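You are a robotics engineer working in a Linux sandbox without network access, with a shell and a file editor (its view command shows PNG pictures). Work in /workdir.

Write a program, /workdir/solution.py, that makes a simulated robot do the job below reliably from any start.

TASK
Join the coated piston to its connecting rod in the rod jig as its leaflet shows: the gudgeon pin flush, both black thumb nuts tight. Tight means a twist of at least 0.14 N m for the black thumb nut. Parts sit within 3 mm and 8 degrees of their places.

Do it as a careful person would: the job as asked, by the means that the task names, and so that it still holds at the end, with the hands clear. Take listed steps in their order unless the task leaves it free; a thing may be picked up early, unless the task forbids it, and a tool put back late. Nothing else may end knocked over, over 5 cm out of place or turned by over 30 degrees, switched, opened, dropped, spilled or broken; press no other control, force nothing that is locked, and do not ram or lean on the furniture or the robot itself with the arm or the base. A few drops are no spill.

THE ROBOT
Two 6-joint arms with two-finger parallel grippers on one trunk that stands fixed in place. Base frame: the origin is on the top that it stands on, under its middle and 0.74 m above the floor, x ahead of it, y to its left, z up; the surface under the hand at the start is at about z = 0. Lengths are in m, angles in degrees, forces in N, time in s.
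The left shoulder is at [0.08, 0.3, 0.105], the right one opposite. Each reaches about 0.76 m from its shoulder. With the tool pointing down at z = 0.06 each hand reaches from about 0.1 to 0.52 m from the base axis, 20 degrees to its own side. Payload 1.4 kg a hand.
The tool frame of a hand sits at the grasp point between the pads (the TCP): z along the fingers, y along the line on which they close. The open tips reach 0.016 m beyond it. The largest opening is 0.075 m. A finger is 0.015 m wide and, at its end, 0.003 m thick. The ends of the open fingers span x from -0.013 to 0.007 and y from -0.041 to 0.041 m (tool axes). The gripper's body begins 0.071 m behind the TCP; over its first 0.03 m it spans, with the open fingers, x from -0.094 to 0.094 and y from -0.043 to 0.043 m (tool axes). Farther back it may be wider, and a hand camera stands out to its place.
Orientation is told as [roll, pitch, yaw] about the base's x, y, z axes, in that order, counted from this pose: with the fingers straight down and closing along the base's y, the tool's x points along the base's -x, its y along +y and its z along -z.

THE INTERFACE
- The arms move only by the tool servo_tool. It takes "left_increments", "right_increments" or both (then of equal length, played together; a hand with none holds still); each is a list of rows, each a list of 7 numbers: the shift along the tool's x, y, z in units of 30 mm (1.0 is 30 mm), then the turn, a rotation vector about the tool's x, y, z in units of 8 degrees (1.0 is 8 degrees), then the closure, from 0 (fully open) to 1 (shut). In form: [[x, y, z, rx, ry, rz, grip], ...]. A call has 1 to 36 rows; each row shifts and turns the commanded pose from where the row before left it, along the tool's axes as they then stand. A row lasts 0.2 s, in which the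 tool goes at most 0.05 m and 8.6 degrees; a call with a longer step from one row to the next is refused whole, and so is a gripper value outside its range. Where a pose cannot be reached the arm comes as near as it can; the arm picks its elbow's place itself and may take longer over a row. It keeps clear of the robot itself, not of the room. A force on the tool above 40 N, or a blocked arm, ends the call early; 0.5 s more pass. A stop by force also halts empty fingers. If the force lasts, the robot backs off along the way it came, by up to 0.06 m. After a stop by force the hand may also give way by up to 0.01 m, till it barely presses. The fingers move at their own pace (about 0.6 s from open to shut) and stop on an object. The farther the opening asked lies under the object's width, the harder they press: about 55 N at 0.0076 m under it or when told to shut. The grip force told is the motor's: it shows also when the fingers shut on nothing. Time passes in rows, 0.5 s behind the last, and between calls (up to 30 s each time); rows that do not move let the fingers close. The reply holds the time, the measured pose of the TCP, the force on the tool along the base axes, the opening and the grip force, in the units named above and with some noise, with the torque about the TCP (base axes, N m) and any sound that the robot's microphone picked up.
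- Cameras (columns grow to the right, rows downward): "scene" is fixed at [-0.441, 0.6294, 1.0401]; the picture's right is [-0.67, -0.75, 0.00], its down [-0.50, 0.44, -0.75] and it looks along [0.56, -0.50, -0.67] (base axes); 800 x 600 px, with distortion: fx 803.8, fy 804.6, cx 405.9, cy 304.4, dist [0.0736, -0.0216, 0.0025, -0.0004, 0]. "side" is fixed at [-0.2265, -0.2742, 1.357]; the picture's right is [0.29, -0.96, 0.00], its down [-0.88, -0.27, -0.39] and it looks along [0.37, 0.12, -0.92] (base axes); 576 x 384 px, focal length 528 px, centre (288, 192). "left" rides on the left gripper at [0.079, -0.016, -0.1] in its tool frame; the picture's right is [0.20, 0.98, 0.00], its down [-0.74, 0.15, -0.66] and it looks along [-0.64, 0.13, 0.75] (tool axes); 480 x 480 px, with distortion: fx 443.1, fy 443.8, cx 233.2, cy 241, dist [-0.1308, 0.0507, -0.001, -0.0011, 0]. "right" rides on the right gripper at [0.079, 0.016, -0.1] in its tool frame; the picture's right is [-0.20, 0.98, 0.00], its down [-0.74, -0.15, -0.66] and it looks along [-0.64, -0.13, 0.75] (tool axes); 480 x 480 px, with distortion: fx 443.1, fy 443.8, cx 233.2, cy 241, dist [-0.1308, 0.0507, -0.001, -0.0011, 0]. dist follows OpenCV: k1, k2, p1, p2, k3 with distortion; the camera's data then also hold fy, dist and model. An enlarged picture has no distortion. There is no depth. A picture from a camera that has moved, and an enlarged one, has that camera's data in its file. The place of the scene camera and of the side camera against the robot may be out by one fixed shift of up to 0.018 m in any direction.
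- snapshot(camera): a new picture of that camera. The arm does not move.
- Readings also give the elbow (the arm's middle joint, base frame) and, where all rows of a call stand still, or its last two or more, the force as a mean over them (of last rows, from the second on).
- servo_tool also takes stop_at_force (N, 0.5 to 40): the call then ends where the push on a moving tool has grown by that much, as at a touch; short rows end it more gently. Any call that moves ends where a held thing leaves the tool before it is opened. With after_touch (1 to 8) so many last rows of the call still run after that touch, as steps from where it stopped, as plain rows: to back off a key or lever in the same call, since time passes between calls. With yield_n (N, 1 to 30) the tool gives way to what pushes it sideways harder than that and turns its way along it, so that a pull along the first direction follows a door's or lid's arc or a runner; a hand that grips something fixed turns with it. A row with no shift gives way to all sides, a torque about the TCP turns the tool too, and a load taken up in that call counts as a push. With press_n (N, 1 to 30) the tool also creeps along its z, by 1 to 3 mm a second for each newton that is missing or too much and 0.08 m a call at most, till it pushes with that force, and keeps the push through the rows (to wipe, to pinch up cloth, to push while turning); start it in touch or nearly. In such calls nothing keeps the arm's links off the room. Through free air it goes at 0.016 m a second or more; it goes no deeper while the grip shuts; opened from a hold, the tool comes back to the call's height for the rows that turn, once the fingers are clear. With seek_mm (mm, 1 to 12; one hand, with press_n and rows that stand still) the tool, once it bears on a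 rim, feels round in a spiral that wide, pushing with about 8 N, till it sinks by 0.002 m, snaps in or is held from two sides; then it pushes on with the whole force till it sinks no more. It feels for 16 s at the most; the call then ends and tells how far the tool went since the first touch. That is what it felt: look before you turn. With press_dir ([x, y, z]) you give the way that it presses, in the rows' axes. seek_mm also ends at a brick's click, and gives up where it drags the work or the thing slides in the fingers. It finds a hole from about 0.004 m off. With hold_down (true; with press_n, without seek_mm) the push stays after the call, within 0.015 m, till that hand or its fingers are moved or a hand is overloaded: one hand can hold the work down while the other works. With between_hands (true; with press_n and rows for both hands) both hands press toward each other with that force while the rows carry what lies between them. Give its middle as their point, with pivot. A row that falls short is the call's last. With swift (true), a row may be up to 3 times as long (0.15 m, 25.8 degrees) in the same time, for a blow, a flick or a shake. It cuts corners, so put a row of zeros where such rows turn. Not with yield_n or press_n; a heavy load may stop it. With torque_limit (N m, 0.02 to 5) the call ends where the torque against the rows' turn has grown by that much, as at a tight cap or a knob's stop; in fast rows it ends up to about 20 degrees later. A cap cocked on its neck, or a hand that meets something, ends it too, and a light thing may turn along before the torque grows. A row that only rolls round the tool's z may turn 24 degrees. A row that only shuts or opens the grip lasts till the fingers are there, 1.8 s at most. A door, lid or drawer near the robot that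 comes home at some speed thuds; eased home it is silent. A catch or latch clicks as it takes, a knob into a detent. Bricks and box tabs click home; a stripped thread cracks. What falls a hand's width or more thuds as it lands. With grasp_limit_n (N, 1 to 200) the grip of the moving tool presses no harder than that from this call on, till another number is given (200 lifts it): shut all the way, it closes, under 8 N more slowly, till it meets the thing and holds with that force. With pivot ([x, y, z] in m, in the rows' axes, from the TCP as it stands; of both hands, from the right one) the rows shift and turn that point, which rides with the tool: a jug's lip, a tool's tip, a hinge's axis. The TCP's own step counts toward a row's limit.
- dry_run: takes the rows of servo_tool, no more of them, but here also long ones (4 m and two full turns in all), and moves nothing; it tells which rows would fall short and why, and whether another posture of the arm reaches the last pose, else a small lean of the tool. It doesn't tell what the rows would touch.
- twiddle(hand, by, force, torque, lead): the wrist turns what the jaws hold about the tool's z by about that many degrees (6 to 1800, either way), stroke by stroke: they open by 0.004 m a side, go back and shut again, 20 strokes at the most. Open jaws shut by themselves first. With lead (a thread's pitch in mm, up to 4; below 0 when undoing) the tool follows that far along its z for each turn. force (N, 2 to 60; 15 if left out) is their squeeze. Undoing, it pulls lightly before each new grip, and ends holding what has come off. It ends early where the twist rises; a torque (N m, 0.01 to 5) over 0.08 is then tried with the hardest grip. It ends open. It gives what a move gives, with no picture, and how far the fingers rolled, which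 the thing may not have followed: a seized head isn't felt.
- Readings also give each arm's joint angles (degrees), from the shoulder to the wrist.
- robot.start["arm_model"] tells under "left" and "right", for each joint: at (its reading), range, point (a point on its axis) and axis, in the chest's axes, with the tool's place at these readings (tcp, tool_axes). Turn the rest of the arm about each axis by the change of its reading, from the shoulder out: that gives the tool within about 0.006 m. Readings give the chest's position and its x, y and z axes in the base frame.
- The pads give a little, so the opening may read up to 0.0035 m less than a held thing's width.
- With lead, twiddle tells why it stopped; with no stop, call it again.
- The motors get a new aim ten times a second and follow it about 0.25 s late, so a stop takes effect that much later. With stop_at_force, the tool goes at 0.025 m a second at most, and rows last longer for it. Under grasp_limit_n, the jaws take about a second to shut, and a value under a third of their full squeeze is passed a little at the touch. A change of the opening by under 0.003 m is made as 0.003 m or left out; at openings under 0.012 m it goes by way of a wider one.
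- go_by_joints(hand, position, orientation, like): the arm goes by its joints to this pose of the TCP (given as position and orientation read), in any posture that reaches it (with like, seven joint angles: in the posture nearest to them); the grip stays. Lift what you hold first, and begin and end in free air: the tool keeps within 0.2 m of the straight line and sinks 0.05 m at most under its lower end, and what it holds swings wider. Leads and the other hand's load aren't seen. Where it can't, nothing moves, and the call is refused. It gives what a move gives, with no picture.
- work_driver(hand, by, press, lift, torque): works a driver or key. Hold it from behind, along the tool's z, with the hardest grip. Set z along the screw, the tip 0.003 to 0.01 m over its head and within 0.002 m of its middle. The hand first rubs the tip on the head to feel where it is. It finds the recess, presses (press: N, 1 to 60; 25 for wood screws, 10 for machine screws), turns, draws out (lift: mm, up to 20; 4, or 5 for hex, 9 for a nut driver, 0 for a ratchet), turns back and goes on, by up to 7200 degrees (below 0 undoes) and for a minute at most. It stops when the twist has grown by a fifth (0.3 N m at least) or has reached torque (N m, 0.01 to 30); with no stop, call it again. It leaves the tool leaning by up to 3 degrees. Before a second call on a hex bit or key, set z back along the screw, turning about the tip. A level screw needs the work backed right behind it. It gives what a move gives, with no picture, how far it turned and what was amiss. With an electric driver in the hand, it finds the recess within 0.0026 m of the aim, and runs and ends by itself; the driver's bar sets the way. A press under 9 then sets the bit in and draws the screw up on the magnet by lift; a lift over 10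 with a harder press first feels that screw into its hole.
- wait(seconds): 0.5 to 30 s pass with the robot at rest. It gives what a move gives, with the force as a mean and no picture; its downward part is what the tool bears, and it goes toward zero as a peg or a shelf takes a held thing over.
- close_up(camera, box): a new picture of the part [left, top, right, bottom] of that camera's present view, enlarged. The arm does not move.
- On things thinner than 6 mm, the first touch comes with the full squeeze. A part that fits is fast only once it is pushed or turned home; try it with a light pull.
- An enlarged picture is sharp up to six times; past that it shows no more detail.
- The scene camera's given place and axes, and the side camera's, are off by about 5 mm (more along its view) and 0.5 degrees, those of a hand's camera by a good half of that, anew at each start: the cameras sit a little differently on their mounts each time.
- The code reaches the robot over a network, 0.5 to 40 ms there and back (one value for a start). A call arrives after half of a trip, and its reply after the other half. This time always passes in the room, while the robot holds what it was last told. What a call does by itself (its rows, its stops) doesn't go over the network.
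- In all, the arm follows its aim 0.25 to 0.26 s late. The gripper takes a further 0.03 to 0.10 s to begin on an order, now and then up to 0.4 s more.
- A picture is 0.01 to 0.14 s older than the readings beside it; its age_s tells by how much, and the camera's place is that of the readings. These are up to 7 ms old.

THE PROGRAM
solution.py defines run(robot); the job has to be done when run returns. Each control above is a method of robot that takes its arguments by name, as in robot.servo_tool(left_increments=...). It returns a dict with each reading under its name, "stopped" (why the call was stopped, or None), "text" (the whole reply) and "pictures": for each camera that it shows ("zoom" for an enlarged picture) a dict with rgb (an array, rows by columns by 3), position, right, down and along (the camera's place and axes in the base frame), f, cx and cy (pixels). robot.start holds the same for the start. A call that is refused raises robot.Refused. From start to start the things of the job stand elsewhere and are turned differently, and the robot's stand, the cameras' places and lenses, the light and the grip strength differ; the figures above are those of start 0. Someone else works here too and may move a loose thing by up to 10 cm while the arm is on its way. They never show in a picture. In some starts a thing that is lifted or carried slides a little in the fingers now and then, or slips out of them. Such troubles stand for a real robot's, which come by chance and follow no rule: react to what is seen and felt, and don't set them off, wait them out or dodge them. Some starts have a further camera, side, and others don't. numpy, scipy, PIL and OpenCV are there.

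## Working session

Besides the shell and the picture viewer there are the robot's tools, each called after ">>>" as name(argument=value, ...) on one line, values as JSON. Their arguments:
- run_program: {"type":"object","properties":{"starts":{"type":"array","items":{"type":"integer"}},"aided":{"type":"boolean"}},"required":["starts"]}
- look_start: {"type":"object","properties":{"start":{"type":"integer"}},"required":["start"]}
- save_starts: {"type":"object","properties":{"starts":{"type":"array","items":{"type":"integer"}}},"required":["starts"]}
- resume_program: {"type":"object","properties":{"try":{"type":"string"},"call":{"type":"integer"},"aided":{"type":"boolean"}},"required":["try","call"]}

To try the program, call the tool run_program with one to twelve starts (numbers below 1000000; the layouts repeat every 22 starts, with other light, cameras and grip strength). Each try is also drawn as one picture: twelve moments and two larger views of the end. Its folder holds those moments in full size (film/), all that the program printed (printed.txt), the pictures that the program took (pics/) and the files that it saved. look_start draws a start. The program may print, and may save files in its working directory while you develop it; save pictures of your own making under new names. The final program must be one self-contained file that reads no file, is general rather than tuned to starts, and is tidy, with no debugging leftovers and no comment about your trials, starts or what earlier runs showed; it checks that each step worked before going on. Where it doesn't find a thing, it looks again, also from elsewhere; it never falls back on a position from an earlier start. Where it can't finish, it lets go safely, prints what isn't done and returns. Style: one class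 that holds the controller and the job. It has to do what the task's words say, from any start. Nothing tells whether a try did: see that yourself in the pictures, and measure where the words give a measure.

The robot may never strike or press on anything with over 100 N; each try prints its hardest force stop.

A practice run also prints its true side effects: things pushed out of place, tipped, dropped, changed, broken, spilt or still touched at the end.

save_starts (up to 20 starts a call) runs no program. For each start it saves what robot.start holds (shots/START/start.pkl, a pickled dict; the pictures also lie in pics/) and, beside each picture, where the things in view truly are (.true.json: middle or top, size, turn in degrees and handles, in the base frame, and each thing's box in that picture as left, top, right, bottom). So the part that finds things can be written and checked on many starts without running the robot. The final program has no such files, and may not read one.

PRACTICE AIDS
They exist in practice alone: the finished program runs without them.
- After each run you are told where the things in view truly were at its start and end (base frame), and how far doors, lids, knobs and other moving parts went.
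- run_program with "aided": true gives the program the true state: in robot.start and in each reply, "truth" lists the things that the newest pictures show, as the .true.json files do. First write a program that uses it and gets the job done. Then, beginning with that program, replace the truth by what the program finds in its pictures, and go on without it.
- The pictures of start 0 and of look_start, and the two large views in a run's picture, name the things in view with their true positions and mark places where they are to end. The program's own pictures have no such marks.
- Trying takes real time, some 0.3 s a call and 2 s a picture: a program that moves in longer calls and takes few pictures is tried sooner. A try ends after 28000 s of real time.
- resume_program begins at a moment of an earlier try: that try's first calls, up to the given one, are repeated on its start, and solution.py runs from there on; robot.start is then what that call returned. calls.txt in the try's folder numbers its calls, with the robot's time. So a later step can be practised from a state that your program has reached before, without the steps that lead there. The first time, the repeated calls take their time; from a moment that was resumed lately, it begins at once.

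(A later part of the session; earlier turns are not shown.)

```bash
cd /workdir && sed -n 1,400p src/i_hands.py
```

```text
    # ------------------------------------------------------------ choosing a hold

    def ease(self, hand, tools):
        """How readily an arm takes some poses: above the table, far from its joints' ends, with the fingers pointing
        down, and unlike those with which the present step has gone wrong."""
        margins = self.margin(hand, backward(self.arms[hand].base, tools))
        ratings = 0.2 * np.minimum(margins, 15) - np.arccos(-tools[..., 2, 2].clip(-1, 1))
        for failed in self.arms[hand].failures:
            ratings -= np.sum(tools[..., :3, :3] * failed[:3, :3], axis=(-1, -2)) > 1 + 2 * np.cos(15 * DEG)
        lowest = (tools[..., 2, :3] @ HAND_CORNERS[hand].T).min(-1) + tools[..., 2, 3]
        return np.where((margins > 2) & (lowest > 0), ratings, -np.inf)

    def rate(self, hand, tools, stop, opening, obstacles, least):
        """How well a hand gets to each of some poses at a stop and away, either backing off or by the stop's move."""
        ways = [tools] + [way for share in (1, 0.5, 0.2)
                          for way in (frame(share * stop.move) @ tools, backed(tools, share * stop.back))]
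        ratings, room = self.ease(hand, np.array(ways)).min(0), np.full(len(tools), np.inf)
        for way in ways:
            left = np.isfinite(ratings) & (room > least)
            if left.any():
                joints = backward(self.arms[hand].base, way[left])
                room[left] = np.minimum(room[left], self.clearance(hand, joints, obstacles, opening, close=True))
        return np.where(room > least, ratings + np.minimum(0.65 * room / MM, 4), -np.inf)

    def best_hold(self, hand, part, holds, stops, obstacles, beaten):
        """Of some holds on a part, the best with which a hand gets to each stop and away again, or None.

        A stop is a pose of the part, the move that it leaves by, how far the empty hand backs off, the fingers' gap to
        the part and the room that they need. Each hold is first rated as if nothing were in the way, and checked only
        when that puts it ahead."""
        alike = KINDS[part.kind].alike
        tools = np.array([stop.pose @ alike @ holds.tools[:, None] for stop in stops])
        ratings, checked = self.ease(hand, tools) + 4, np.zeros(tools.shape[:3], bool)
        while True:
            totals = holds.merits + ratings.max(2).sum(0)
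            best = np.argmax(totals)
            if totals[best] <= beaten:
                return None
            turns = ratings[:, best].argmax(1)
            pending = [k for k, turn in enumerate(turns) if not checked[k, best, turn]]
            if not pending:
                return Record(hand=hand, part=part, stops=stops, rating=totals[best], width=holds.widths[best],
                              tools=alike[turns] @ holds.tools[best])
            k = pending[-1]
            hopes = holds.merits[:, None] + ratings[k] + np.delete(ratings, k, axis=0).max(2).sum(0)[:, None]
            hopes[checked[k]] = -np.inf
            batch = np.argsort(-hopes, axis=None)[:100]
            batch = np.unravel_index(batch[hopes.flat[batch] > beaten - 1e-9], hopes.shape)
            opening = holds.widths[batch[0]].max() + 2 * stops[k].gap
            ratings[k][batch] = self.rate(hand, tools[k][batch], stops[k], opening, obstacles, stops[k].room)
            checked[k][batch] = True

    def surroundings(self, *without):
        """For each hand, what it has to keep from, but for some parts, while the other one is parked."""
        return {hand: self.obstacles(hand, 7 * MM, without, arm_bodies(other, self.arms[other].base, PARKED, WIDEST))
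                for hand, other in OTHER.items()}

    def choose(self, part, holds, courses, surroundings):
        """The best hand and hold for a part, on the best of some courses of stops, or None."""
        best = None
        for hand, stops in product(HANDS, courses):
            best = self.best_hold(hand, part, holds, stops, surroundings[hand], best.rating if best else 0) or best
        return best

    def seat(self, step, gap=0.0, mate=None):
        """Where a step's part has to go, or a gap short of that, going by where one of its mates is."""
        mate = self.placed[mate or step.gates[-1].mate]
        guide = self.placed.get(GUIDES.get(mate.kind), mate)
        axes = guide.pose @ inverse(guide.place)
        return frame(mate.pose[:3, 3] - carry(axes, mate.place[:3, 3])) @ axes @ frame(step.way * gap) @ step.place

    def table_stop(self, pose):
        return Record(pose=pose, move=EZ * LIFT, back=BACK_OFF, gap=PICK_GAP, room=ROOMS[0], step=None)

    def jig_stop(self, step, gap):
        pose = self.seat(step, gap)
        move = self.seat(step, step.run)[:3, 3] - pose[:3, 3]
        return Record(pose=pose, move=move, back=step.back, gap=RELEASE_GAP, room=ROOMS[0], step=step)

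    def plan(self, part, start, goals, surroundings):
        """The best hand, hold and way to take a part from one stop to any of some in the jig, or None."""
        return self.choose(part, setting_grasps(part.kind), [[start, goal] for goal in goals], surroundings)

    def free_poses(self, part, rests):
        """Poses in which a part could lie on a free spot of the table, the roomier and more central ones rather first."""
        cells = self.table_cells(0.17)
        bodies = [*self.room.values(), *self.trunk(), *self.things(part)]
        room = distance_field(body_points(bodies, 4 * MM), 0.1)(cells + 5 * MM * EZ) - part.shape.radius
        merits = np.minimum(room, 0.04) - 0.2 * np.linalg.norm(cells - [0.26, -0.04, 0], axis=1)
        while rests and (room > 0.012).any():
            spot = cells[np.argmax(np.where(room > 0.012, merits + self.rng.normal(0, 0.015, len(cells)), -np.inf))]
            yield on_table(part.shape, turned(EZ, self.rng.uniform(0, 360)) @ rests[self.rng.integers(len(rests))], spot)

    def plan_leg(self, part, start, poses, surroundings):
        """The best plan for moving a part to one of some poses on the table, or None. It turns by a right angle at most."""
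        poses = [release_pose(part.kind, pose, start.pose) for pose in poses]
        poses = [pose for pose in poses if nearest_up(part.kind, [start.pose], pose)[2] > 0]
        for fall in FALLS.get(part.kind, [0]):
            courses = [[start, self.table_stop(frame(EZ * fall * MM) @ pose)] for pose in poses]
            plan = self.choose(part, grasps(part.kind, True), courses, surroundings)
            if plan:
                return plan
        return None

    def plan_relay(self, part, start, goals):
        """A plan to put a part down in a handy pose, from which it can be taken to a goal; failing that, in one from which
        it can be taken to a handy pose, or at all."""
        kind, surroundings, handy, options = KINDS[part.kind], self.surroundings(part), [], []
        for pose in islice(self.free_poses(part, kind.rests * 2 + kind.rare[-1:]), 90):
            onward = self.plan(part, self.table_stop(pose), goals, surroundings)
            leg = onward and self.plan_leg(part, start, [pose], surroundings)
            handy += [pose] if onward else []
            options += [(leg.rating + 2 * onward.rating, len(options), leg)] if leg else []
            if len(options) > 4 or len(handy) > 20:
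                break
        if options:
            return max(options)[2]
        for pose in islice(self.free_poses(part, kind.rests + kind.rare), 150):
            leg = self.plan_leg(part, start, [pose], surroundings)
            if leg:
                onward = self.plan_leg(part, self.table_stop(pose), handy[:6], surroundings)
                options.append((leg.rating + 2 * onward.rating if onward else 0, len(options), leg))
            if sum(option[0] > 0 for option in options) > 2:
                break
        return max(options)[2] if options else None

    def open_up(self, part, holds, stops):
        """The best plan for getting to one of some stops, or None.

        Loose parts that are in the way are moved aside first. Where it is tight even so, the stops ask for less room."""
        courses = [[stop] for stop in stops]
        for room in ROOMS:
            for stop in stops:
                stop.room = room
            for _ in range(4):
                others = [each for each in self.loose() if each is not part and not self.in_jig(each)]
                free = self.choose(part, holds, courses, self.surroundings(part, *others))
                plan = free and self.choose(part, holds, courses, self.surroundings(part))
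                if not free or (plan and plan.rating > free.rating - 2.5):
                    break
                stop = free.stops[0]
                tools = [frame(share * stop.move) @ stop.pose @ free.tools[0] for share in (0, 1)]
                if not self.move_aside(others, [body for tool in tools for body in hand_bodies(tool, free.width)]):
                    break
            if plan:
                return plan
        return None

    def clear_way(self, part, stops):
        """Moves aside those loose parts that lie in or near a part's way into the jig."""
        bodies = [(part.shape, frame(share * stop.move) @ stop.pose) for stop in stops for share in np.linspace(0, 1, 9)]
        distances = distance_field(body_points(bodies, 2 * MM), 2 * BERTH)
        for other in self.loose():
            room = np.inf if other is part else distances(body_points([(other.shape, other.pose)], 2 * MM)).min()
            if room < BERTH and not self.move_aside([other], bodies) and room < ROOMS[0]:
                raise Trouble('the %s lies in the way' % other.kind)

    def move_aside(self, parts, bodies):
        """Moves that one of some parts away which lies nearest to some bodies; tells whether there was a way to."""
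        errand, distances = self.errand, cKDTree(body_points(bodies, 6 * MM)).query
        part = min(parts, key=lambda each: distances(carry(each.pose, each.shape.points))[0].min())
        for rests in (KINDS[part.kind].rests, KINDS[part.kind].rare):
            poses = (pose for pose in islice(self.free_poses(part, rests), 200) if distances(pose[:3, 3])[0] > 0.1)
            leg = self.plan_leg(part, self.table_stop(part.pose), islice(poses, 12), self.surroundings(part))
            if leg:
                self.pick(leg)
                self.put_down(leg.hand, leg.stops[1].pose)
                self.errand = errand
                return True
        return False

    # ------------------------------------------------------------ taking a part and putting it down

    def go(self, hand, tool):
        joints = backward(self.arms[hand].base, tool)
        if self.margin(hand, joints) < -1 or not self.travel(hand, joints):
            raise Trouble('the %s hand found no way' % hand)

    def pick(self, plan):
        """Takes a part as planned, watching it on the way in, and lifts it."""
        hand, part, grasp, arm = plan.hand, plan.part, plan.tools[0], self.arms[plan.hand]
        self.errand = plan
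        self.park(OTHER[hand])
        self.set_grip(hand, plan.width + 2 * PICK_GAP)
        self.go(hand, backed(part.pose @ grasp, BACK_OFF))
        self.unsettle(part, [2, 2, 0], [0, 0, 3])
        for length in (BACK_OFF, 18 * MM, 0):
            goal = backed(part.pose @ grasp, length)
            if length < BACK_OFF:
                self.shift(hand, backed(goal, 3 * MM * (length == 0)))
                self.settle(hand, goal, goal[:3, 3], spread(1.0 if length == 0 else 2.0, 1.2), length > 0)
            if not self.look_at(hand, part) and length:
                raise Trouble('the %s is not where it was' % part.kind)
        for tolerance in (spread(0.7, 0.8), spread(2, 1.5)):
            self.settle(hand, part.pose @ grasp, self.tool(hand)[:3, 3], tolerance, False)
        if np.linalg.norm((part.pose @ grasp - self.tool(hand))[:3, 3]) > 4 * MM:
            raise Trouble('the hand was held up on its way to the %s' % part.kind)
        self.set_grip(hand, 0, grasp_limit_n=KINDS[part.kind].squeeze)
        hold = inverse(self.tool(hand)) @ part.pose
        pinched = carry(hold, grasp[:3, 3])
        upright = rotation(np.cross(hold[:3, :3] @ grasp[:3, 1], EY))
        hold = frame(pinched * [1, 0, 1], upright) @ frame(-pinched) @ hold
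        arm.load, arm.hold, arm.width, arm.misses = part, hold @ grasp @ inverse(plan.tools[1]), plan.width, 0
        self.note(self.readings)
        self.unsettle(part, [1.5, 0.7, 1.5], [1.5, 3, 1.5], self.tool(hand)[:3, :3], anew=True)
        self.check_grip(hand)
        self.shift(hand, frame(plan.stops[0].move) @ self.tool(hand))
        self.check_grip(hand)
        self.look_at(hand, part)

    def holds(self, hand):
        return -4.5 * MM < self.arms[hand].opening - self.arms[hand].width < 3 * MM

    def check_grip(self, hand):
        if not self.holds(hand):
            raise Trouble('the %s is not in the hand' % self.arms[hand].load.kind)

    def check_hold(self, hand, step):
        """Checks that a part which has slid in the fingers can still be set in."""
        arm = self.arms[hand]
        if np.abs(pose_twist(arm.hold @ self.errand.tools[1]) / spread(2.5, 5)).max() > 1:
            obstacles, stop = self.surroundings(arm.load)[hand], self.jig_stop(step, step.drop)
            tools = self.aim(hand, step, step.drop)[None]
            if self.rate(hand, tools, stop, arm.width + 2 * RELEASE_GAP, obstacles, 0.6 * MM)[0] == -np.inf:
                raise Trouble('the %s has slid in the fingers' % arm.load.kind)

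    def carry_to(self, hand, pose):
        """Takes the held part through the air to a pose; it may slide in the fingers on the way."""
        arm = self.arms[hand]
        self.go(hand, pose @ inverse(arm.hold))
        self.check_grip(hand)
        self.unsettle(arm.load, [1, 0.2, 1], [0.5, 2, 0.5], self.tool(hand)[:3, :3])
        if self.look_at(hand, arm.load) is False and self.find_load(hand):
            self.take_bearings(hand)
            self.look_at(hand, arm.load)

    def find_load(self, hand):
        """Looks for the held part farther off, where it may have slid and swung to; tells whether it was there."""
        arm, part, tips = self.arms[hand], self.arms[hand].load, self.tool(hand) @ frame(EZ * FINGER[0][0] * MM)
        view = self.picture(hand, carry(part.pose, part.shape.middle), 2 * part.shape.radius + 0.07)
        held, shifts = inverse(tips) @ part.pose, np.array(list(product((-8, 0, 8), [0], (0, 8, 16, 24)))) * MM
        slides = [frame(shift) @ turned(EY, angle) for shift, angle in product(shifts, (-15, 0, 15))]
        best = search(view, part.shape, tips @ slides @ held, self.things(part), LEANING, 5 * MM, 6)[0]
        slide = inverse(tips) @ best.pose @ inverse(held)
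        if best.score < LEAST_SCORE + 0.1 or angle_between(slide[:3, 1], EY) > 8:
            return False
        middle, turn = carry(held, part.shape.middle), turned(EY, rotation_vector(slide)[1] / DEG)
        slide = frame((carry(slide, middle) - carry(turn, middle)) * [1, 0, 1]) @ turn
        arm.hold = inverse(self.tool(hand)) @ tips @ slide @ held
        self.note(self.readings)
        self.unsettle(part, [2, 0.5, 2], [1, 4, 1], self.tool(hand)[:3, :3], anew=True)
        return True

    def release(self, hand, back=BACK_OFF):
        """Lets go of the load and backs off."""
        arm, part = self.arms[hand], self.arms[hand].load
        self.set_grip(hand, max(arm.width, arm.opening) + 2 * RELEASE_GAP)
        arm.load = None
        self.unsettle(part, [1, 1, 2], 2, anew=True)
        self.shift(hand, backed(self.tool(hand), back), 3 * MM, False)

    def put_down(self, hand, pose):
        arm, part = self.arms[hand], self.arms[hand].load
        self.carry_to(hand, frame(EZ * LIFT) @ pose)
        for height in (12 * MM, 4 * MM):
            self.shift(hand, frame(EZ * height) @ pose @ inverse(arm.hold))
        self.settle(hand, pose @ inverse(arm.hold), pose[:3, 3], spread((3, 3, 0.8), 1.5), False, 8)
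        if part.pose[2, 3] > pose[2, 3] + 8 * MM:
            raise Trouble('the %s was held up on its way down' % part.kind)
        self.release(hand)
        pose = tipped(part.kind, part.pose, KINDS[part.kind].rests + KINDS[part.kind].rare, 30)
        self.found(part, pose, carry(pose, part.shape.middle) + EZ)
        if not self.look_at(hand, part):
            raise Trouble('the %s did not stay where it was put' % part.kind)

    def lay_down(self, hand):
        """Puts the held part back where it lay, or else on a free spot, as gently as its hold allows."""
        arm, part, home = self.arms[hand], self.arms[hand].load, self.errand.stops[0].pose
        kind, obstacles, held = KINDS[part.kind], self.surroundings(part)[hand], [frame(axes=part.pose[:3, :3])]
        options = [(kind.rests, 0), (kind.rests, 5), (kind.rare, 0), (kind.rests, 15), (held, 0)]
        spots = (frame(EZ * height * MM) @ pose for rests, height in options
                 for pose in islice(self.free_poses(part, rests), 40))
        for pose in chain([] if self.in_jig(part, home) else [home], spots):
            poses, opening = pose @ kind.alike, arm.width + 2 * RELEASE_GAP
            ratings = self.rate(hand, poses @ inverse(arm.hold), self.table_stop(pose), opening, obstacles, MM)
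            if np.isfinite(ratings).any():
                return self.put_down(hand, poses[np.argmax(ratings)])
        raise Trouble('no spot was found for the %s' % part.kind)

    # ------------------------------------------------------------ bringing a part to its place

    def aim(self, hand, step, gap, mate=None):
        """The tool's pose that has the held part a gap short of its place."""
        return self.seat(step, gap, mate) @ inverse(self.arms[hand].hold)

    def gap(self, part, step, gate):
        """How far a part is short of its place."""
        seat = self.seat(step, 0, gate.mate)
        return (carry(part.pose, gate.point) - carry(seat, gate.point)) @ seat[:3, :3] @ step.place[:3, :3].T @ step.way

    def stand_ins(self, hand, tools):
        """An arm's bodies with its tool at each of some poses, and as it is."""
        arm = self.arms[hand]
        postures = backward(arm.base, np.array([*tools, self.tool(hand)]))
        return [arm_bodies(hand, arm.base, joints, arm.opening) for joints in postures if np.isfinite(joints).all()]

    def post(self, hand, point, others, cost):
        """Brings a hand's camera, clear of some bodies, to that view of a point whose eye costs least, near by if it can."""
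        arm = self.arms[hand]
        for distances in ((0.19, 0.3), (0.3, 0.42)):
            options = self.viewpoints(hand, point, distances, (0, 55), 8000, others)[:120]
            order = np.argsort([cost(eye) for eye in (forward(arm.base, options) @ arm.mount)[:, :3, 3]])
            if any(self.travel(hand, joints) and self.take_bearings(hand) for joints in options[order[:4]]):
                return True
        return False

    def post_watcher(self, hand, tools, part, pose, gate):
        """Brings the other hand's camera to where it adds most to what is known of how a part stands to a gate.

        The part will be at a pose then and the hand at the first of some poses, all of which the camera keeps clear of."""
        worker = self.stand_ins(hand, tools)
        shown, mates = (part.shape, pose), [(each.shape, each.pose) for each in self.placed.values()]
        middle, point, scales = carry(pose, part.shape.middle), carry(pose, gate.point), self.scales(gate.fit)
        effects = self.thing_effects(part, point) - self.thing_effects(self.placed[gate.mate], point)
        known = np.linalg.inv(effects @ self.doubt @ effects.T + np.diag(0.2 * gate.fit ** 2))

        def cost(eye):
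            view = imagined_view(eye, middle, 2 * part.shape.radius + 0.05)
            left = blur(view, [shown], worker[0] + mates, point) + blur(view, mates, worker[0] + [shown], point)
            return np.trace(scales @ np.linalg.inv(known + np.linalg.inv(left)) @ scales.T)

        return self.post(OTHER[hand], middle, sum(worker, [shown]), cost)

    def watch_gate(self, hand, step, gate):
        final = self.aim(hand, step, step.drop)
        tools = [self.aim(hand, step, gate.contact + HOVER), final, backed(final, step.back)]
        self.post_watcher(hand, tools, self.arms[hand].load, self.seat(step, gate.contact + HOVER), gate)
        self.follow(hand, False)

    def mates(self, part=None):
        return [each for each in self.placed.values() if each is not self.jig and each is not part]

    def watch(self, part, hands=HANDS):
        """Sights a part and those that are in place; tells whether a camera found it, or None if none could show it."""
        found = [self.look_at(hand, part, self.mates(part)) for hand in hands]
        return max((each for each in found if each is not None), default=None)

    def inspect(self, part, gate):
        """Sights a part in the jig with both hands, each from where it sees most."""
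        for hand in HANDS:
            self.post_watcher(hand, [], part, part.pose, gate)
        return self.watch(part)

    def jostle_mates(self, kept=0.95):
        for mate in self.mates():
            self.jostle(mate, kept)

    def follow(self, hand, touching):
        """Sights the held part and its mates again; where they may have touched, all of them may have moved."""
        arm, part = self.arms[hand], self.arms[hand].load
        self.unsettle(part, np.array([0.1, 0.03, 0.1]) * (1 + 2 * touching), 0.15 + 0.3 * touching, self.tool(hand)[:3, :3])
        if touching:
            self.jostle_mates()
        self.check_grip(hand)
        found = self.watch(part, [hand, OTHER[hand]])
        arm.misses = 0 if found else arm.misses + (found is not None)
        if arm.misses > 2:
            raise Trouble('the %s was lost from sight' % part.kind)

    def steer(self, hand, step, gate, gap, nudge=np.zeros(3)):
        """The tool's goal for a gap, nudged aside where the fit is close, and where the gate's point is now."""
        aside = self.jig.pose[:3, :3] @ (nudge * gate.fit[:3] * (gate.fit[:3] < 0.75 * MM))
        return frame(aside) @ self.aim(hand, step, gap, gate.mate), carry(self.arms[hand].load.pose, gate.point)

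    def inward(self, step):
        return -self.jig.pose[:3, :3] @ step.way

    def line_up(self, hand, step, gate, level, free, slack=1.0, nudge=np.zeros(3)):
        """Brings the held part to a level, its gap short of its place, and lines it up there as well as the arm can.

        Where a part sticks that is no longer in free air, it is eased off and pushed on harder, a little aside."""
        def off(gap, tolerance):
            return np.linalg.norm(self.error(hand, *self.steer(hand, step, gate, gap, nudge), tolerance))

        part, force, wiggle, tries = self.arms[hand].load, SHOVE, 0, 0
        loose = np.maximum(gate.fit, spread(1.2, 1.2)) if free else 2 * gate.fit
        for _ in range(25):
            gap = self.gap(part, step, gate)
            tries += abs(gap - level) < HOVER
            if off(level, slack * gate.fit) < 1.4 or tries > (7 if free else 3) or force > HARDEST_SHOVE:
                return
            if (gap < gate.contact or not free) and off(gap, np.maximum(2 * loose, spread(5, 5))) > 1:
                raise Trouble('the %s has jammed' % step.name)
            if free and off(gap, loose) > 2.5 and gap > level + 3 * MM:
                self.settle(hand, *self.steer(hand, step, gate, gap), loose)
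            elif free and gap > level + 6 * MM:
                self.shift(hand, self.aim(hand, step, max(gap - 0.03, level + 0.3 * (gap - level)), gate.mate), 3 * MM)
            else:
                goal = self.steer(hand, step, gate, max(level, gap - 4 * MM), nudge + wiggle)
```

```bash
cd /workdir && sed -n 400,760p src/i_hands.py; cat src/j_job.py
```

```text
                goal = self.steer(hand, step, gate, max(level, gap - 4 * MM), nudge + wiggle)
                tolerance, wiggle = slack * gate.fit if gap < level + 4 * MM else loose, 0
                if not self.advance(hand, *goal, tolerance, free, self.inward(step), force * (not free)):
                    force, wiggle = force + SHOVE, NUDGES[force // SHOVE] * (not free)
                    self.settle(hand, *self.steer(hand, step, gate, gap + HOVER, nudge + wiggle), gate.fit, False, 8)
            self.follow(hand, not free)
            self.check_hold(hand, step)

    def thread(self, hand, step, gate, free):
        """Lines the held part up at a gate and leads it through; where it lands on the rim, tries again a little aside."""
        part = self.arms[hand].load
        for nudge in NUDGES:
            self.line_up(hand, step, gate, gate.contact + HOVER, free, nudge=nudge)
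            if self.gap(part, step, gate) > gate.contact + 3 * HOVER:
                break
            for force in [0] if free else [0, 2 * SHOVE]:
                goal = self.steer(hand, step, gate, gate.contact - 2 * ENTERED, nudge)
                self.advance(hand, *goal, 1.4 * gate.fit, False, self.inward(step), force)
                self.follow(hand, True)
                if self.gap(part, step, gate) < gate.contact - ENTERED:
                    return
            self.check_hold(hand, step)
        raise Trouble('the %s did not go in' % step.name)

    def approach(self, hand, step, gate, free):
        """Brings the held part near a gate, and sights it there from two sides."""
        self.watch_gate(hand, step, gate)
        if self.gap(self.arms[hand].load, step, gate) > gate.contact + 4 * HOVER:
            self.line_up(hand, step, gate, gate.contact + 3 * HOVER, free, 2.5)
        self.watch_gate(hand, step, gate)
        self.check_hold(hand, step)

    def set_in(self, hand, step):
        """Leads the held part through its gates and lets it go."""
        part = self.arms[hand].load
        for gate in step.gates:
            self.approach(hand, step, gate, gate is step.gates[0])
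            self.thread(hand, step, gate, gate is step.gates[0])
        self.line_up(hand, step, gate, step.drop, False, 2)
        if self.gap(part, step, gate) > step.drop + 2 * HOVER:
            raise Trouble('the %s did not go home' % step.name)
        if GUIDES.get(part.kind) == 'rod':
            self.line_up(hand, step, CENTRING, step.drop, False)
        self.release(hand, step.back)
        self.jostle_mates(0.8)
        if step.way[2]:
            part.pose = frame(EZ * (THREAD_START * (part.kind == 'nut') - self.gap(part, step, gate))) @ part.pose

    def sits(self, part, step, gap=0.0):
        """Tells whether a part is in its place, or a gap short of it, as far as is known."""
        limits = np.where(step.gates[-1].fit > 5 * DEG, np.pi, spread(2, 4))
        return np.abs(self.scales(limits) @ gap_at(part.pose[:3, 3], part.pose, self.seat(step, gap))).max() < 1

    def confirm(self, part, step):
        """Checks that a part sits in its place; in doubt, from other sides too."""
        seen = self.watch(part) and self.sits(part, step)
        if not seen and not (self.inspect(part, step.gates[-1]) and self.sits(part, step)):
            raise Trouble('the %s does not sit right' % step.name)
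        part.place, self.placed[step.name], spot = step.place, part, part.pose[:3, 3]
        self.jostle(part, 0)
        part.pose[:3, 3] = spot
        self.watch(part)

    # ------------------------------------------------------------ the pin

    def post_gauger(self, hand, tools, step):
        """Brings the other hand's camera to where it sees all of its own end of the pin's bore, aslant."""
        worker, seat = self.stand_ins(hand, tools), self.seat(step)
        outward = seat[:3, 1] * (1 if hand == 'right' else -1)
        end = seat[:3, 3] + 26 * MM * outward
        screens = worker[0] + [(each.shape, each.pose) for each in self.placed.values()]

        def cost(eye):
            view = imagined_view(eye, end, 0.1)
            rim = carry(inverse(view.pose), end + 12 * MM * CIRCLE @ seat[:3, :3].T)
            covered = hidden(view, rim, front_triangles(view, screens)).mean()
            return abs(angle_between(eye - end, outward) - 52) + 100 * (covered + np.linalg.norm(eye - end))

        return self.post(OTHER[hand], end, sum(worker, []), cost)

    def gauge(self, hand, part, step):
        """Finds where a nearly flush pin is in its bore, from its dark hole; tells whether a hand's camera showed that."""
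        view, seat = self.enlarge(hand, part, self.mates(part)), self.seat(step)
        eye, gaps = carry(inverse(seat), view.pose[:3, 3]), np.linspace(-4.5, 4.5, 91) * MM
        ends = gaps[:, None, None] * step.way + np.sign(eye[1]) * PIN_END * MM * EY
        hole, face = (tones_at(view, carry(seat, ends + radius * MM * CIRCLE)) for radius in (3.8, 5.5))
        contrasts, slant = (face - hole).mean(1), angle_between(np.abs(eye), EY)
        if contrasts.max() < max(0.4, 1.2 * contrasts[0], 1.2 * contrasts[-1]) or not 30 < slant < 72:
            return False
        part.pose = self.seat(step, gaps[np.argmax(contrasts)])
        self.unsettle(part, 0.3, 0.5, anew=True)
        return True

    def level(self, hand, step, stance):
        """The gap that the pin has if it touches the fingertips."""
        return (self.seat(step) - self.tool(hand) @ inverse(stance))[:3, 3] @ self.inward(step)

    def push(self, hand, part, step, stance):
        """Drives the pin before the fingertips; tells whether it came nearly flush."""
        gap, force = self.gap(part, step, PUSH_GATE), SHOVE
        for _ in range(15):
            self.watch(self.placed['piston'])
            level = self.level(hand, step, stance)
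            if level < NEARLY_FLUSH + MM or force > HARDEST_SHOVE:
                break
            free, tips = level > gap + 6 * MM, (self.tool(hand) @ inverse(stance))[:3, 3]
            goal = self.seat(step, max(NEARLY_FLUSH, gap + 3 * MM if free else level - 4 * MM)) @ stance
            if not self.advance(hand, goal, tips, 2 * PUSH_GATE.fit, free, self.inward(step), force * (not free)):
                force += SHOVE
            gap = min(gap, self.level(hand, step, stance))
            part.pose = self.seat(step, gap)
            self.jostle_mates()
        return level < NEARLY_FLUSH + MM

    def tap(self, hand, part, step, stance):
        """Drives the pin on pulse by pulse, till the other hand sees its far end come flush."""
        for _ in range(30):
            self.jostle_mates()
            seen, level = self.gauge(OTHER[hand], part, step), self.level(hand, step, stance)
            gap = self.gap(part, step, PUSH_GATE) if seen else level - 0.3 * MM
            astray = self.error(hand, self.seat(step, level) @ stance, part.pose[:3, 3], 4 * PUSH_GATE.fit)
            if gap < FLUSH / 2 or level < -3 * MM or np.linalg.norm(astray) > 1.5:
                break
            goal = self.seat(step, level - np.clip(max(gap, level - 2.5 * MM) / 2, 0.5 * MM, 1.5 * MM))
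            self.settle(hand, goal @ stance, goal[:3, 3], spread((2, 0.25, 2), (2, 5, 6)), tries=1)
            part.pose = self.seat(step, min(gap, level))

    def find_pin(self, part, step):
        """Sights the pin in its bore, or gauges it if it is nearly flush; tells whether it was there."""
        if abs(self.gap(part, step, PUSH_GATE)) > 4 * MM:
            found = self.watch(part)
        else:
            found = any(self.post_gauger(hand, [], step) and self.gauge(OTHER[hand], part, step) for hand in HANDS)
        self.unsettle(part, [0, 1.5 * (not found), 0], 0, self.jig.pose[:3, :3])
        return found or self.inspect(part, PUSH_GATE)

    def push_home(self, part, ways):
        """Pushes the pin in, from whichever side it stands out, till it is flush."""
        for tolerance in np.linspace(FLUSH, 2 * FLUSH, 7):
            if not self.find_pin(part, ways[0]):
                raise Trouble('the pin was lost from sight')
            gap, step = max(((self.gap(part, step, PUSH_GATE), step) for step in ways), key=lambda each: each[0])
            if gap < tolerance:
                return
            stop = self.jig_stop(step, 3.5 * MM)
            stop.move, stop.back, stop.gap = stop.move * (gap + 0.012) / step.run, 0, 0
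            plan = self.open_up(part, pushes(), [stop])
            if not plan:
                break
            hand, stance = plan.hand, plan.tools[0]
            tools = [self.seat(step, level) @ stance for level in (0, gap + 0.012)]
            self.park(OTHER[hand])
            self.go(hand, backed(tools[1], 0.02))
            self.set_grip(hand, PUSH_OPENING)
            self.shift(hand, tools[1])
            self.post_gauger(hand, tools, step)
            if self.push(hand, part, step, stance):
                self.tap(hand, part, step, stance)
            self.shift(hand, tools[1], 3 * MM, False)
        raise Trouble('the pin could not be pushed flush')

    # ------------------------------------------------------------ the nuts

    def plan_stroke(self, part, step):
        """The hand with the longest stroke for a nut on its stud, and the tool's poses along it in its seat's axes."""
        options, rolls = [], np.array([turned(EZ, -angle) for angle in range(0, 360, 6)])
        for hand, obstacles in self.surroundings(part).items():
            for grasp, merit in zip(NUT_GRASPS.tools, NUT_GRASPS.merits):
                stop = Record(move=EZ * (THREAD_START + 3 * MM), back=0)
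                free = np.isfinite(self.rate(hand, self.seat(step) @ rolls @ grasp, stop, NUT_OPENING, obstacles, MM))
                for first in np.flatnonzero(free & ~np.roll(free, 1)):
                    count = np.argmin(np.roll(free, -first))
                    options.append((count + 4 * merit, hand, np.roll(rolls, -first, axis=0)[1:count - 1] @ grasp))
        options = [option for option in options if len(option[2]) > 5]
        if not options:
            raise Trouble('the %s cannot be turned' % step.name)
        return max(options, key=lambda option: option[0])[1:]

    def turn_nut(self, hand, tools):
        """Takes a nut, turns it through the tool's poses and lets go; tells whether it got tight on the way."""
        arm = self.arms[hand]
        self.set_grip(hand, 0, grasp_limit_n=NUT_SQUEEZE)
        held = abs(arm.opening - 19 * MM) < 3 * MM
        tight = held and not self.glide(hand, backward(arm.base, tools[1:]), False, torque_limit=TIGHT)
        tight = tight and 'torque' in str(self.readings['stopped']) and abs(arm.opening - 19 * MM) < 3 * MM
        self.set_grip(hand, NUT_OPENING)
        if not held:
            raise Trouble('the nut is not between the fingers')
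        return tight

    def straddle(self, hand, part, step, stroke):
        """Brings the open fingers down round a nut, at a pose of its stroke that can be reached from above."""
        def poses(height):
            return self.seat(step, self.gap(part, step, step.gates[0]) + height) @ stroke

        margins = self.margin(hand, backward(self.arms[hand].base, poses(OVER_NUT)))
        entry = np.argmax(np.minimum(margins, 3) + np.abs(poses(0)[:, :3, 1] @ self.jig.pose[:3, 1]))
        self.park(OTHER[hand])
        self.set_grip(hand, NUT_OPENING)
        self.go(hand, poses(OVER_NUT)[entry])
        self.post_watcher(hand, poses(0)[::3], part, part.pose, step.gates[0])
        self.watch(part)
        self.settle(hand, poses(OVER_NUT)[entry], part.pose[:3, 3], spread(1.5, 2))
        self.shift(hand, poses(3 * MM)[entry], 3 * MM, False)
        return poses(0)

    def screw_down(self, part, step):
        """Turns a nut down its stud till it is seated and has stopped two strokes in a row by its twist.

        Each stroke is aimed between the stud and the stud's place in the jig, which keeps the rod upright."""
        hand, stroke = self.plan_stroke(part, step)
        arm, gate, lifted, stops = self.arms[hand], step.gates[0], frame(EZ * 3 * MM), 0
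        tools = self.straddle(hand, part, step, stroke)
        for _ in range(STROKES):
            here = np.argmax(tools[:, :3, 0] @ self.tool(hand)[:3, 0])
            self.glide_afresh(hand, backward(arm.base, np.r_[lifted @ tools[here:0:-1], tools[:1]]))
            self.jostle_mates()
            self.unsettle(part, [0.3, 0.3, 0.6], 0.5)
            self.watch(part)
            gap = self.gap(part, step, gate)
            if not self.entered(part, step):
                break
            seat = self.seat(step, gap, 'jig')
            seat[:3, 3] += (self.seat(step, gap) - seat)[:3, 3] * [0.5, 0.5, 1]
            tools = seat @ stroke
            self.settle(hand, tools[0], carry(seat, part.shape.middle), spread(1.2, 1.5), False, 8)
            if np.linalg.norm((tools[0] - self.tool(hand))[:3, 3]) > 6 * MM:
                raise Trouble('the hand was held up at the %s' % step.name)
            stops = stops + 1 if self.turn_nut(hand, tools) and gap < 1.5 * MM else 0
            if stops == 2:
                return self.shift(hand, lifted @ self.tool(hand), 3 * MM, False)
        raise Trouble('the %s did not get tight' % step.name)

    # ------------------------------------------------------------ the steps

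    def loose(self, kind=None):
        return [part for part in self.parts if kind in (None, part.kind) and part.place is None and part.pose is not None]

    def plan_pick(self, parts, goals):
        """A plan to take one of some parts to a goal, or else by way of the table, or None."""
        plans = [self.plan(part, self.table_stop(part.pose), goals, self.surroundings(part)) for part in parts]
        for part in parts:
            start = self.table_stop(part.pose)
            if not any(plans) and self.open_up(part, grasps(part.kind, True), [start]):
                plans = [self.plan(part, start, goals, self.surroundings(part)) or self.plan_relay(part, start, goals)]
        return max(filter(None, plans), key=lambda plan: plan.rating, default=None)

    def fetch(self, ways):
        """Takes a part for a step in a hold that it can be set in with: one that lies in the jig, or the right way up."""
        kind, goals = ways[0].kind, [self.jig_stop(step, step.drop) for step in ways]
        if any(part.kind == kind for part in self.missing()):
            raise Trouble('a %s was not found' % kind)
        merits = [3 * self.in_jig(part) + nearest_up(kind, [ways[0].place], part.pose)[2] for part in self.loose(kind)]
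        parts = [part for part, merit in zip(self.loose(kind), merits) if merit > max(merits) - 0.5]
        self.errand = Record(part=parts[0], stops=[], tools=[])
        self.clear_way(parts[0], goals)
        if self.open_up(parts[0], setting_grasps(kind), goals):
            for plan in islice(iter(lambda: self.plan_pick(parts, goals), None), LEGS):
                self.pick(plan)
                if plan.stops[1].step:
                    return plan
                self.put_down(plan.hand, plan.stops[1].pose)
        raise Trouble('no way was found to take the %s' % ways[0].name)

    def in_jig(self, part, pose=None):
        x, y, z = carry(inverse(self.jig.pose) @ (part.pose if pose is None else pose), part.shape.middle)
        return abs(x) < 0.045 and abs(y) < 0.03 + 0.05 * (z > 0.035)

    def entered(self, part, step):
        """Tells whether a part is in its place, or, if it is the pin or a nut, on its way there."""
        gap = self.gap(part, step, step.gates[-1])
        if part.kind == 'nut':
            aside = np.linalg.norm(part.pose[:3, 3] - self.seat(step, max(gap, 0))[:3, 3])
            return gap < STUD_GATE.contact and aside < 4 * MM
        return self.sits(part, step, np.clip(gap, 0, 40 * MM) * (part.kind == 'pin'))

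    def attempt(self, ways):
        begun = [(part, step) for part, step in product(self.loose(ways[0].kind), ways) if self.entered(part, step)]
        if begun:
            part, step = begun[0]
            self.errand = Record(part=part, stops=[], tools=[])
        else:
            plan = self.fetch(ways)
            part, step = plan.part, plan.stops[1].step
            self.carry_to(plan.hand, self.seat(step, step.run))
            self.set_in(plan.hand, step)
        if part.kind == 'pin':
            self.push_home(part, ways)
        if part.kind == 'nut':
            self.screw_down(part, step)
        self.confirm(part, step)

    def empty_hands(self):
        """Puts back what a hand still holds, with the other one out of its way, and parks both."""
        for hand in sorted(HANDS, key=lambda hand: self.arms[hand].load is not None):
            arm = self.arms[hand]
            if arm.load and self.holds(hand):
                step = self.errand.stops[1].step
                if step and self.in_jig(arm.load):
                    out = self.seat(step, step.run) - self.seat(step, self.gap(arm.load, step, step.gates[-1]))
                    self.shift(hand, frame(out[:3, 3]) @ self.tool(hand), 3 * MM, False)
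                self.park(OTHER[hand])
                self.lay_down(hand)
            elif arm.load:
                self.release(hand)
            elif self.clearance(hand, self.joints(hand)[None], self.obstacles(hand), arm.opening)[0] < 5 * MM:
                self.shift(hand, backed(self.tool(hand), BACK_OFF), 3 * MM, False)
            self.park(hand)
        for hand in HANDS:
            self.park(hand)

    def shows_at(self, part, pose, step):
        """Tells whether a part can be seen at about some pose in the jig; if not, it counts as missing."""
        part.pose = pose
        self.unsettle(part, 2, 3, anew=True)
        if not self.inspect(part, step.gates[-1]):
            part.pose = None
        for hand in HANDS:
            self.park(hand)
        return part.pose is not None

    def regroup(self, ways):
        """After a mishap: empties the hands and finds the part that was being handled anew.

        It is looked for where it was last, then on the table, and then in its place, into which it may have fallen."""
        self.empty_hands()
        errand = self.errand
        if not errand or errand.part.place is not None:
            return self.recover()
        for stop, tool in zip(errand.stops, errand.tools):
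            self.arms[errand.hand].failures.append(stop.pose @ tool)
        part, last = errand.part, errand.last if errand.part.pose is None else errand.part.pose
        self.errand = Record(part=part, last=last, stops=[], tools=[])
        inside, part.pose = self.in_jig(part, last), None
        if not (inside and self.shows_at(part, last, ways[0])):
            self.recover(last[:3, 3])
        if inside and part.pose is None and part.kind != 'pin':
            self.shows_at(part, self.seat(ways[0]), ways[0])

    def do(self, ways):
        """Carries out a step, starting afresh where something goes wrong; tells whether it is done."""
        self.errand = None
        for arm in self.arms.values():
            arm.failures = []
        for attempt in range(ATTEMPTS):
            try:
                if attempt:
                    self.regroup(ways)
                self.attempt(ways)
                return True
            except self.mishaps as trouble:
                print('At the %s: %s.' % (ways[0].name, trouble))
        return False

    def go_over(self, ways):
        """Looks again at a step that is done, and mends it if later work has disturbed it; tells whether it holds."""
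        part = self.placed.pop(ways[0].name)
        self.jostle(part, 0.5)
        part.place = None
        self.inspect(part, ways[0].gates[-1])
        return self.do(ways)

    def let_go(self):
        for _ in range(ATTEMPTS):
            try:
                return self.empty_hands()
            except self.mishaps as trouble:
                print('In letting go: %s.' % trouble)

    def run(self):
        """Carries out the leaflet's steps in order, then goes over the first nut and the pin once more."""
        steps = {ways[0].name: ways for ways in STEPS}
        tasks = [(self.do, ways) for ways in STEPS] + [(self.go_over, steps[name]) for name in ('near nut', 'gudgeon pin')]
        try:
            self.survey()
            while tasks and tasks[0][0](tasks[0][1]):
                tasks.pop(0)
        except self.mishaps as trouble:
            print('Giving up: %s.' % trouble)
        self.let_go()
        left = ', '.join(dict.fromkeys(ways[0].name for _, ways in tasks))
        print('Not done: %s.' % left if left else 'The piston is on its rod: the pin is flush and both nuts are tight.')
```

```bash
cd /workdir && cat src/c_find.py
```

```text
# ---------------------------------------------------------------- colours

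def ramp(values, low, high):
    return np.clip((values - low) / (high - low), 0, 1)


def hues(view):
    """Red and blue against green, and brightness, all as logs."""
    tones = np.log(cv2.GaussianBlur(view.rgb.astype(np.float32), (0, 0), 1.0) + 8)
    return np.stack([tones[..., 0] - tones[..., 1], tones[..., 2] - tones[..., 1], tones.mean(2)], axis=2)


def wood_hue(view):
    """The hue of the table: the commonest warm one in a picture."""
    found = hues(view)[::3, ::3].reshape(-1, 3)
    warmth = found[:, 0] - found[:, 1]
    found = found[(warmth > 0.28) & (warmth < 0.9)]
    return np.median(found, axis=0) if len(found) > 500 else np.array([0.2, -0.3, 4.6])


def colour_maps(view, wood):
    """For each named colour, how much each pixel looks like it, from 0 to 1."""
    red, blue, light = np.moveaxis(hues(view) - wood, 2, 0).astype(np.float32)
    green = ramp(-red, 0.33, 0.45) * ramp(-blue, -0.6, -0.45)
    coolness = (0.9 * blue - 1.2 * red) * ramp(-blue, -0.75, -0.6) * (1 - green)
    grey = ramp(coolness, 0.14, 0.28)
    return dict(green=green, grey=grey, white=grey * ramp(light, -0.15, 0.3),
                black=ramp(-light, 0.15, 0.5) * ramp(coolness, 0.05, 0.16),
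                red=ramp(red, 0.35, 0.6) * ramp(blue, -0.05, 0.1), copper=ramp(red, 0.1, 0.25) * ramp(-blue, 0, 0.12))


def part_in_front(triangle):
    """The corners of that part of a triangle, given in a camera's axes, which lies in front of the lens."""
    corners = []
    for start, end in zip(triangle, np.roll(triangle, -1, axis=0)):
        if start[2] > NEAREST:
            corners.append(start)
        if (start[2] > NEAREST) != (end[2] > NEAREST):
            corners.append(start + (end - start) * (NEAREST - start[2]) / (end[2] - start[2]))
    return np.array(corners)


def silhouette(view, bodies, grow=0):
    mask = np.zeros(view.size[::-1], np.uint8)
    triangles = front_triangles(view, bodies)
    whole = triangles[:, :, 2].min(1) > NEAREST
    for corners in [*pixels(view, triangles[whole]), *(pixels(view, part_in_front(each)) for each in triangles[~whole])]:
        cv2.fillConvexPoly(mask, np.round(corners * 16).astype(np.int32), 1, shift=4)
    return widened(mask, grow)


def tones_at(view, points):
    """How light a view is at some points of the room."""
    spots = project(view, points.reshape(-1, 3)).reshape(*points.shape[:2], 2).astype(np.float32)
    return cv2.remap(view.tones, spots, None, cv2.INTER_LINEAR, borderMode=cv2.BORDER_REPLICATE).mean(2)


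def widened(mask, grow):
    if grow < 1:
        return mask > 0
    return cv2.distanceTransform((mask == 0).astype(np.uint8), cv2.DIST_L2, 3) <= grow


def pixels_per_metre(view, point):
    return view.focal[0] / max(carry(inverse(view.pose), point)[2], 0.02)


def blob_spots(view, likeness, size, height, count):
    """The spots on the table where a colour is densest over about a given size."""
    density = cv2.GaussianBlur(likeness, (0, 0), size * pixels_per_metre(view, ray_at_height(view, view.size / 2, 0)) / 3)
    spots = []
    for _ in range(count):
        _, best, _, pixel = cv2.minMaxLoc(density)
        if best < 0.1:
            break
        spots.append(ray_at_height(view, pixel, height))
        cv2.circle(density, pixel, int(size * pixels_per_metre(view, spots[-1])), 0, -1)
    return spots


# ---------------------------------------------------------------- finding things

def search(view, shape, poses, screens, slack, reach, keep=3):
    """Slides a shape over a picture in each of some poses and fits the likeliest; gives fits, best first."""
    slid = []
    for pose in poses:
        middle = carry(pose, shape.middle)
        scale = pixels_per_metre(view, middle)
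        shrink = int(np.clip(shape.radius * scale / 30 + 0.7, 1, 4))
        shift, score = best_shift(view, [(shape, pose)], screens, min(reach * scale, 160), shrink)
        slid.append((score, sideways(view, middle, shift) @ pose, shrink))
    fits = []
    for _, pose, shrink in sorted(slid, key=lambda each: -each[0])[:keep]:
        reaches = (5 * shrink, 4 * shrink, 2 + shrink, 3)
        result = fit([view], [(shape, pose)], screens, frame(carry(pose, shape.middle)), slack, reaches, spacing=2 + shrink)
        result.pose = result.move @ pose
        fits.append(result)
    return sorted(fits, key=lambda each: -each.score)


def imagined_view(eye, point, size):
    """The view that a camera would have of what lies round a point."""
    return Record(pose=frame(eye, axes_along(point - eye)), focal=np.full(2, 480 * np.linalg.norm(point - eye) / size),
                  centre=np.full(2, 240), size=np.full(2, 480), screens=[])


def blur(view, bodies, screens, point, limit=LEANING):
    """The covariance that even the best fit of some bodies to a view is left with, as their meshes are not exact."""
    scale, sight = pixels_per_metre(view, point), point - view.pose[:3, 3]
    points, along = visible_edges(view, bodies, screens, 3 * MM * scale)
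    radius, gloss = max((shape.radius, shape.gloss) for shape, _ in bodies)
    effects = edge_jacobian(view, frame(point), points, edge_pixels(view, points, along)[1]) / (gloss * EDGE_ERROR * scale)
    depth = np.r_[sight, 0, 0, 0] * (0.15 if radius >= JIG.radius else 0.4) * gloss * MM / radius
    return np.linalg.inv(effects.T @ effects + np.diag(1 / limit ** 2)) + np.outer(depth, depth)


def locate(view, shape, pose, screens, prior, slack, rng):
    """Fits a shape whose pose has a covariance, starting from as many guesses as some slack calls for."""
    pivot = frame(carry(pose, shape.middle))
    scale = pixels_per_metre(view, pivot[:3, 3])
    shift, turn = slack[:3].max(), np.linalg.norm(slack[3:]) * shape.radius
    starts = [np.eye(4)]
    if max(shift, turn) * scale > 3:
        twists = [np.zeros(6), *rng.multivariate_normal(np.zeros(6), prior, int(min(turn * scale, 40)))]
        poses = [pivot @ twist_pose(twist) @ inverse(pivot) @ pose for twist in twists]
        starts += [each.pose @ inverse(pose) for each in search(view, shape, poses, screens, 2 * slack, 3 * shift, 4)[:2]]
    fits = [fit([view], [(shape, pose)], screens, pivot, prior, (7, 4, 3), start, 4) for start in starts]
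    return max(fits, key=lambda each: each.score - 0.002 * each.twist @ np.linalg.solve(prior, each.twist))


def colour_match(view, likeness, shape, pose, known):
    """Of a shape in a view: the share that shows, how much it has a colour, and how much its surroundings have."""
    inside = silhouette(view, [(shape, pose)])
    around = widened(inside, 5 * MM * pixels_per_metre(view, carry(pose, shape.middle))) & ~widened(inside, 1.5)
    spots = project(view, carry(pose, shape.points))
    framed = ((spots > 0) & (spots < view.size)).all(1).mean()
    shown = inside & ~known
    return (framed * shown.sum() / (inside.sum() + 1), likeness[shown].sum() / (shown.sum() + 1),
            likeness[around & ~known].sum() / (around.sum() + 1))


def lying_poses(kind, rests, spot):
    """The poses, unlike each other, that a part can have at a spot of the table."""
    poses = []
    for rest in rests:
        spins = np.isclose((rest @ KINDS[kind].alike @ inverse(rest))[:, 2, 2], 1).sum()
        poses += [on_table(SHAPES[kind], turned(EZ, yaw) @ rest, spot) for yaw in range(0, 360 // spins, 15)]
    return poses


def lowered(eye, shape, pose, floor=0.0):
    """Slides a part along the line from an eye till it touches a floor."""
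    ray = carry(pose, shape.middle) - eye
    return frame(ray / ray[2] * (floor - carry(pose, shape.points)[:, 2].min())) @ pose


def quest_for(kind, manner):
    """How a kind of part is sought: as it usually lies, or in any turn, at a first look or again. Gives the turns and
    their slack, and the score and the share of the part that have to show."""
    score, shown = dict(usual=(0.5, 0.7), thorough=(0.5, 0.9), again=(LEAST_SCORE, 0.7))[manner]
    if manner == 'usual':
        return Record(rests=KINDS[kind].rests, slack=KINDS[kind].slack, score=score, shown=shown)
    return Record(rests=KINDS[kind].rests + KINDS[kind].rare, slack=LEANING, score=score, shown=shown)


def part_fit(view, kind, poses, slack, reach, keep):
    """The best fit of a kind of part to a prepared view, with how much of it shows and how its colour agrees.

    Between the usual and the rare turns, the one wins that accounts for more edges."""
    shape, likeness, bests = SHAPES[kind], view.colours[KINDS[kind].colour], []
    for usual in (True, False):
        fits = search(view, shape, [pose for pose in poses if lies_as_usual(kind, pose) == usual], [], slack, reach, keep)
        for result in fits:
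            result.shown, result.colour, result.around = colour_match(view, likeness, shape, result.pose, view.known)
            result.merit = result.score * np.sqrt(result.shown) * (result.colour - result.around + 0.3) * (0.8 + 0.2 * usual)
        bests += sorted(fits, key=lambda each: each.merit)[-1:]
    return max(bests, key=lambda each: each.merit * each.count * (1 - 0.28 / max(each.score, 0.3)))


def standing_out(view, scale):
    """How much each pixel differs in brightness from those about 15 mm round it."""
    light = cv2.resize(view.rgb.mean(2).astype(np.uint8), None, fx=500 / scale, fy=500 / scale, interpolation=cv2.INTER_AREA)
    usual = cv2.resize(cv2.medianBlur(light, 17), view.rgb.shape[1::-1])
    differs = ramp(np.abs(hues(view)[..., 2] - np.log(usual + 8.0)), 0.06, 0.16).astype(np.float32)
    return cv2.morphologyEx(differs, cv2.MORPH_CLOSE, np.ones((int(scale * 4 * MM) | 1,) * 2))
```

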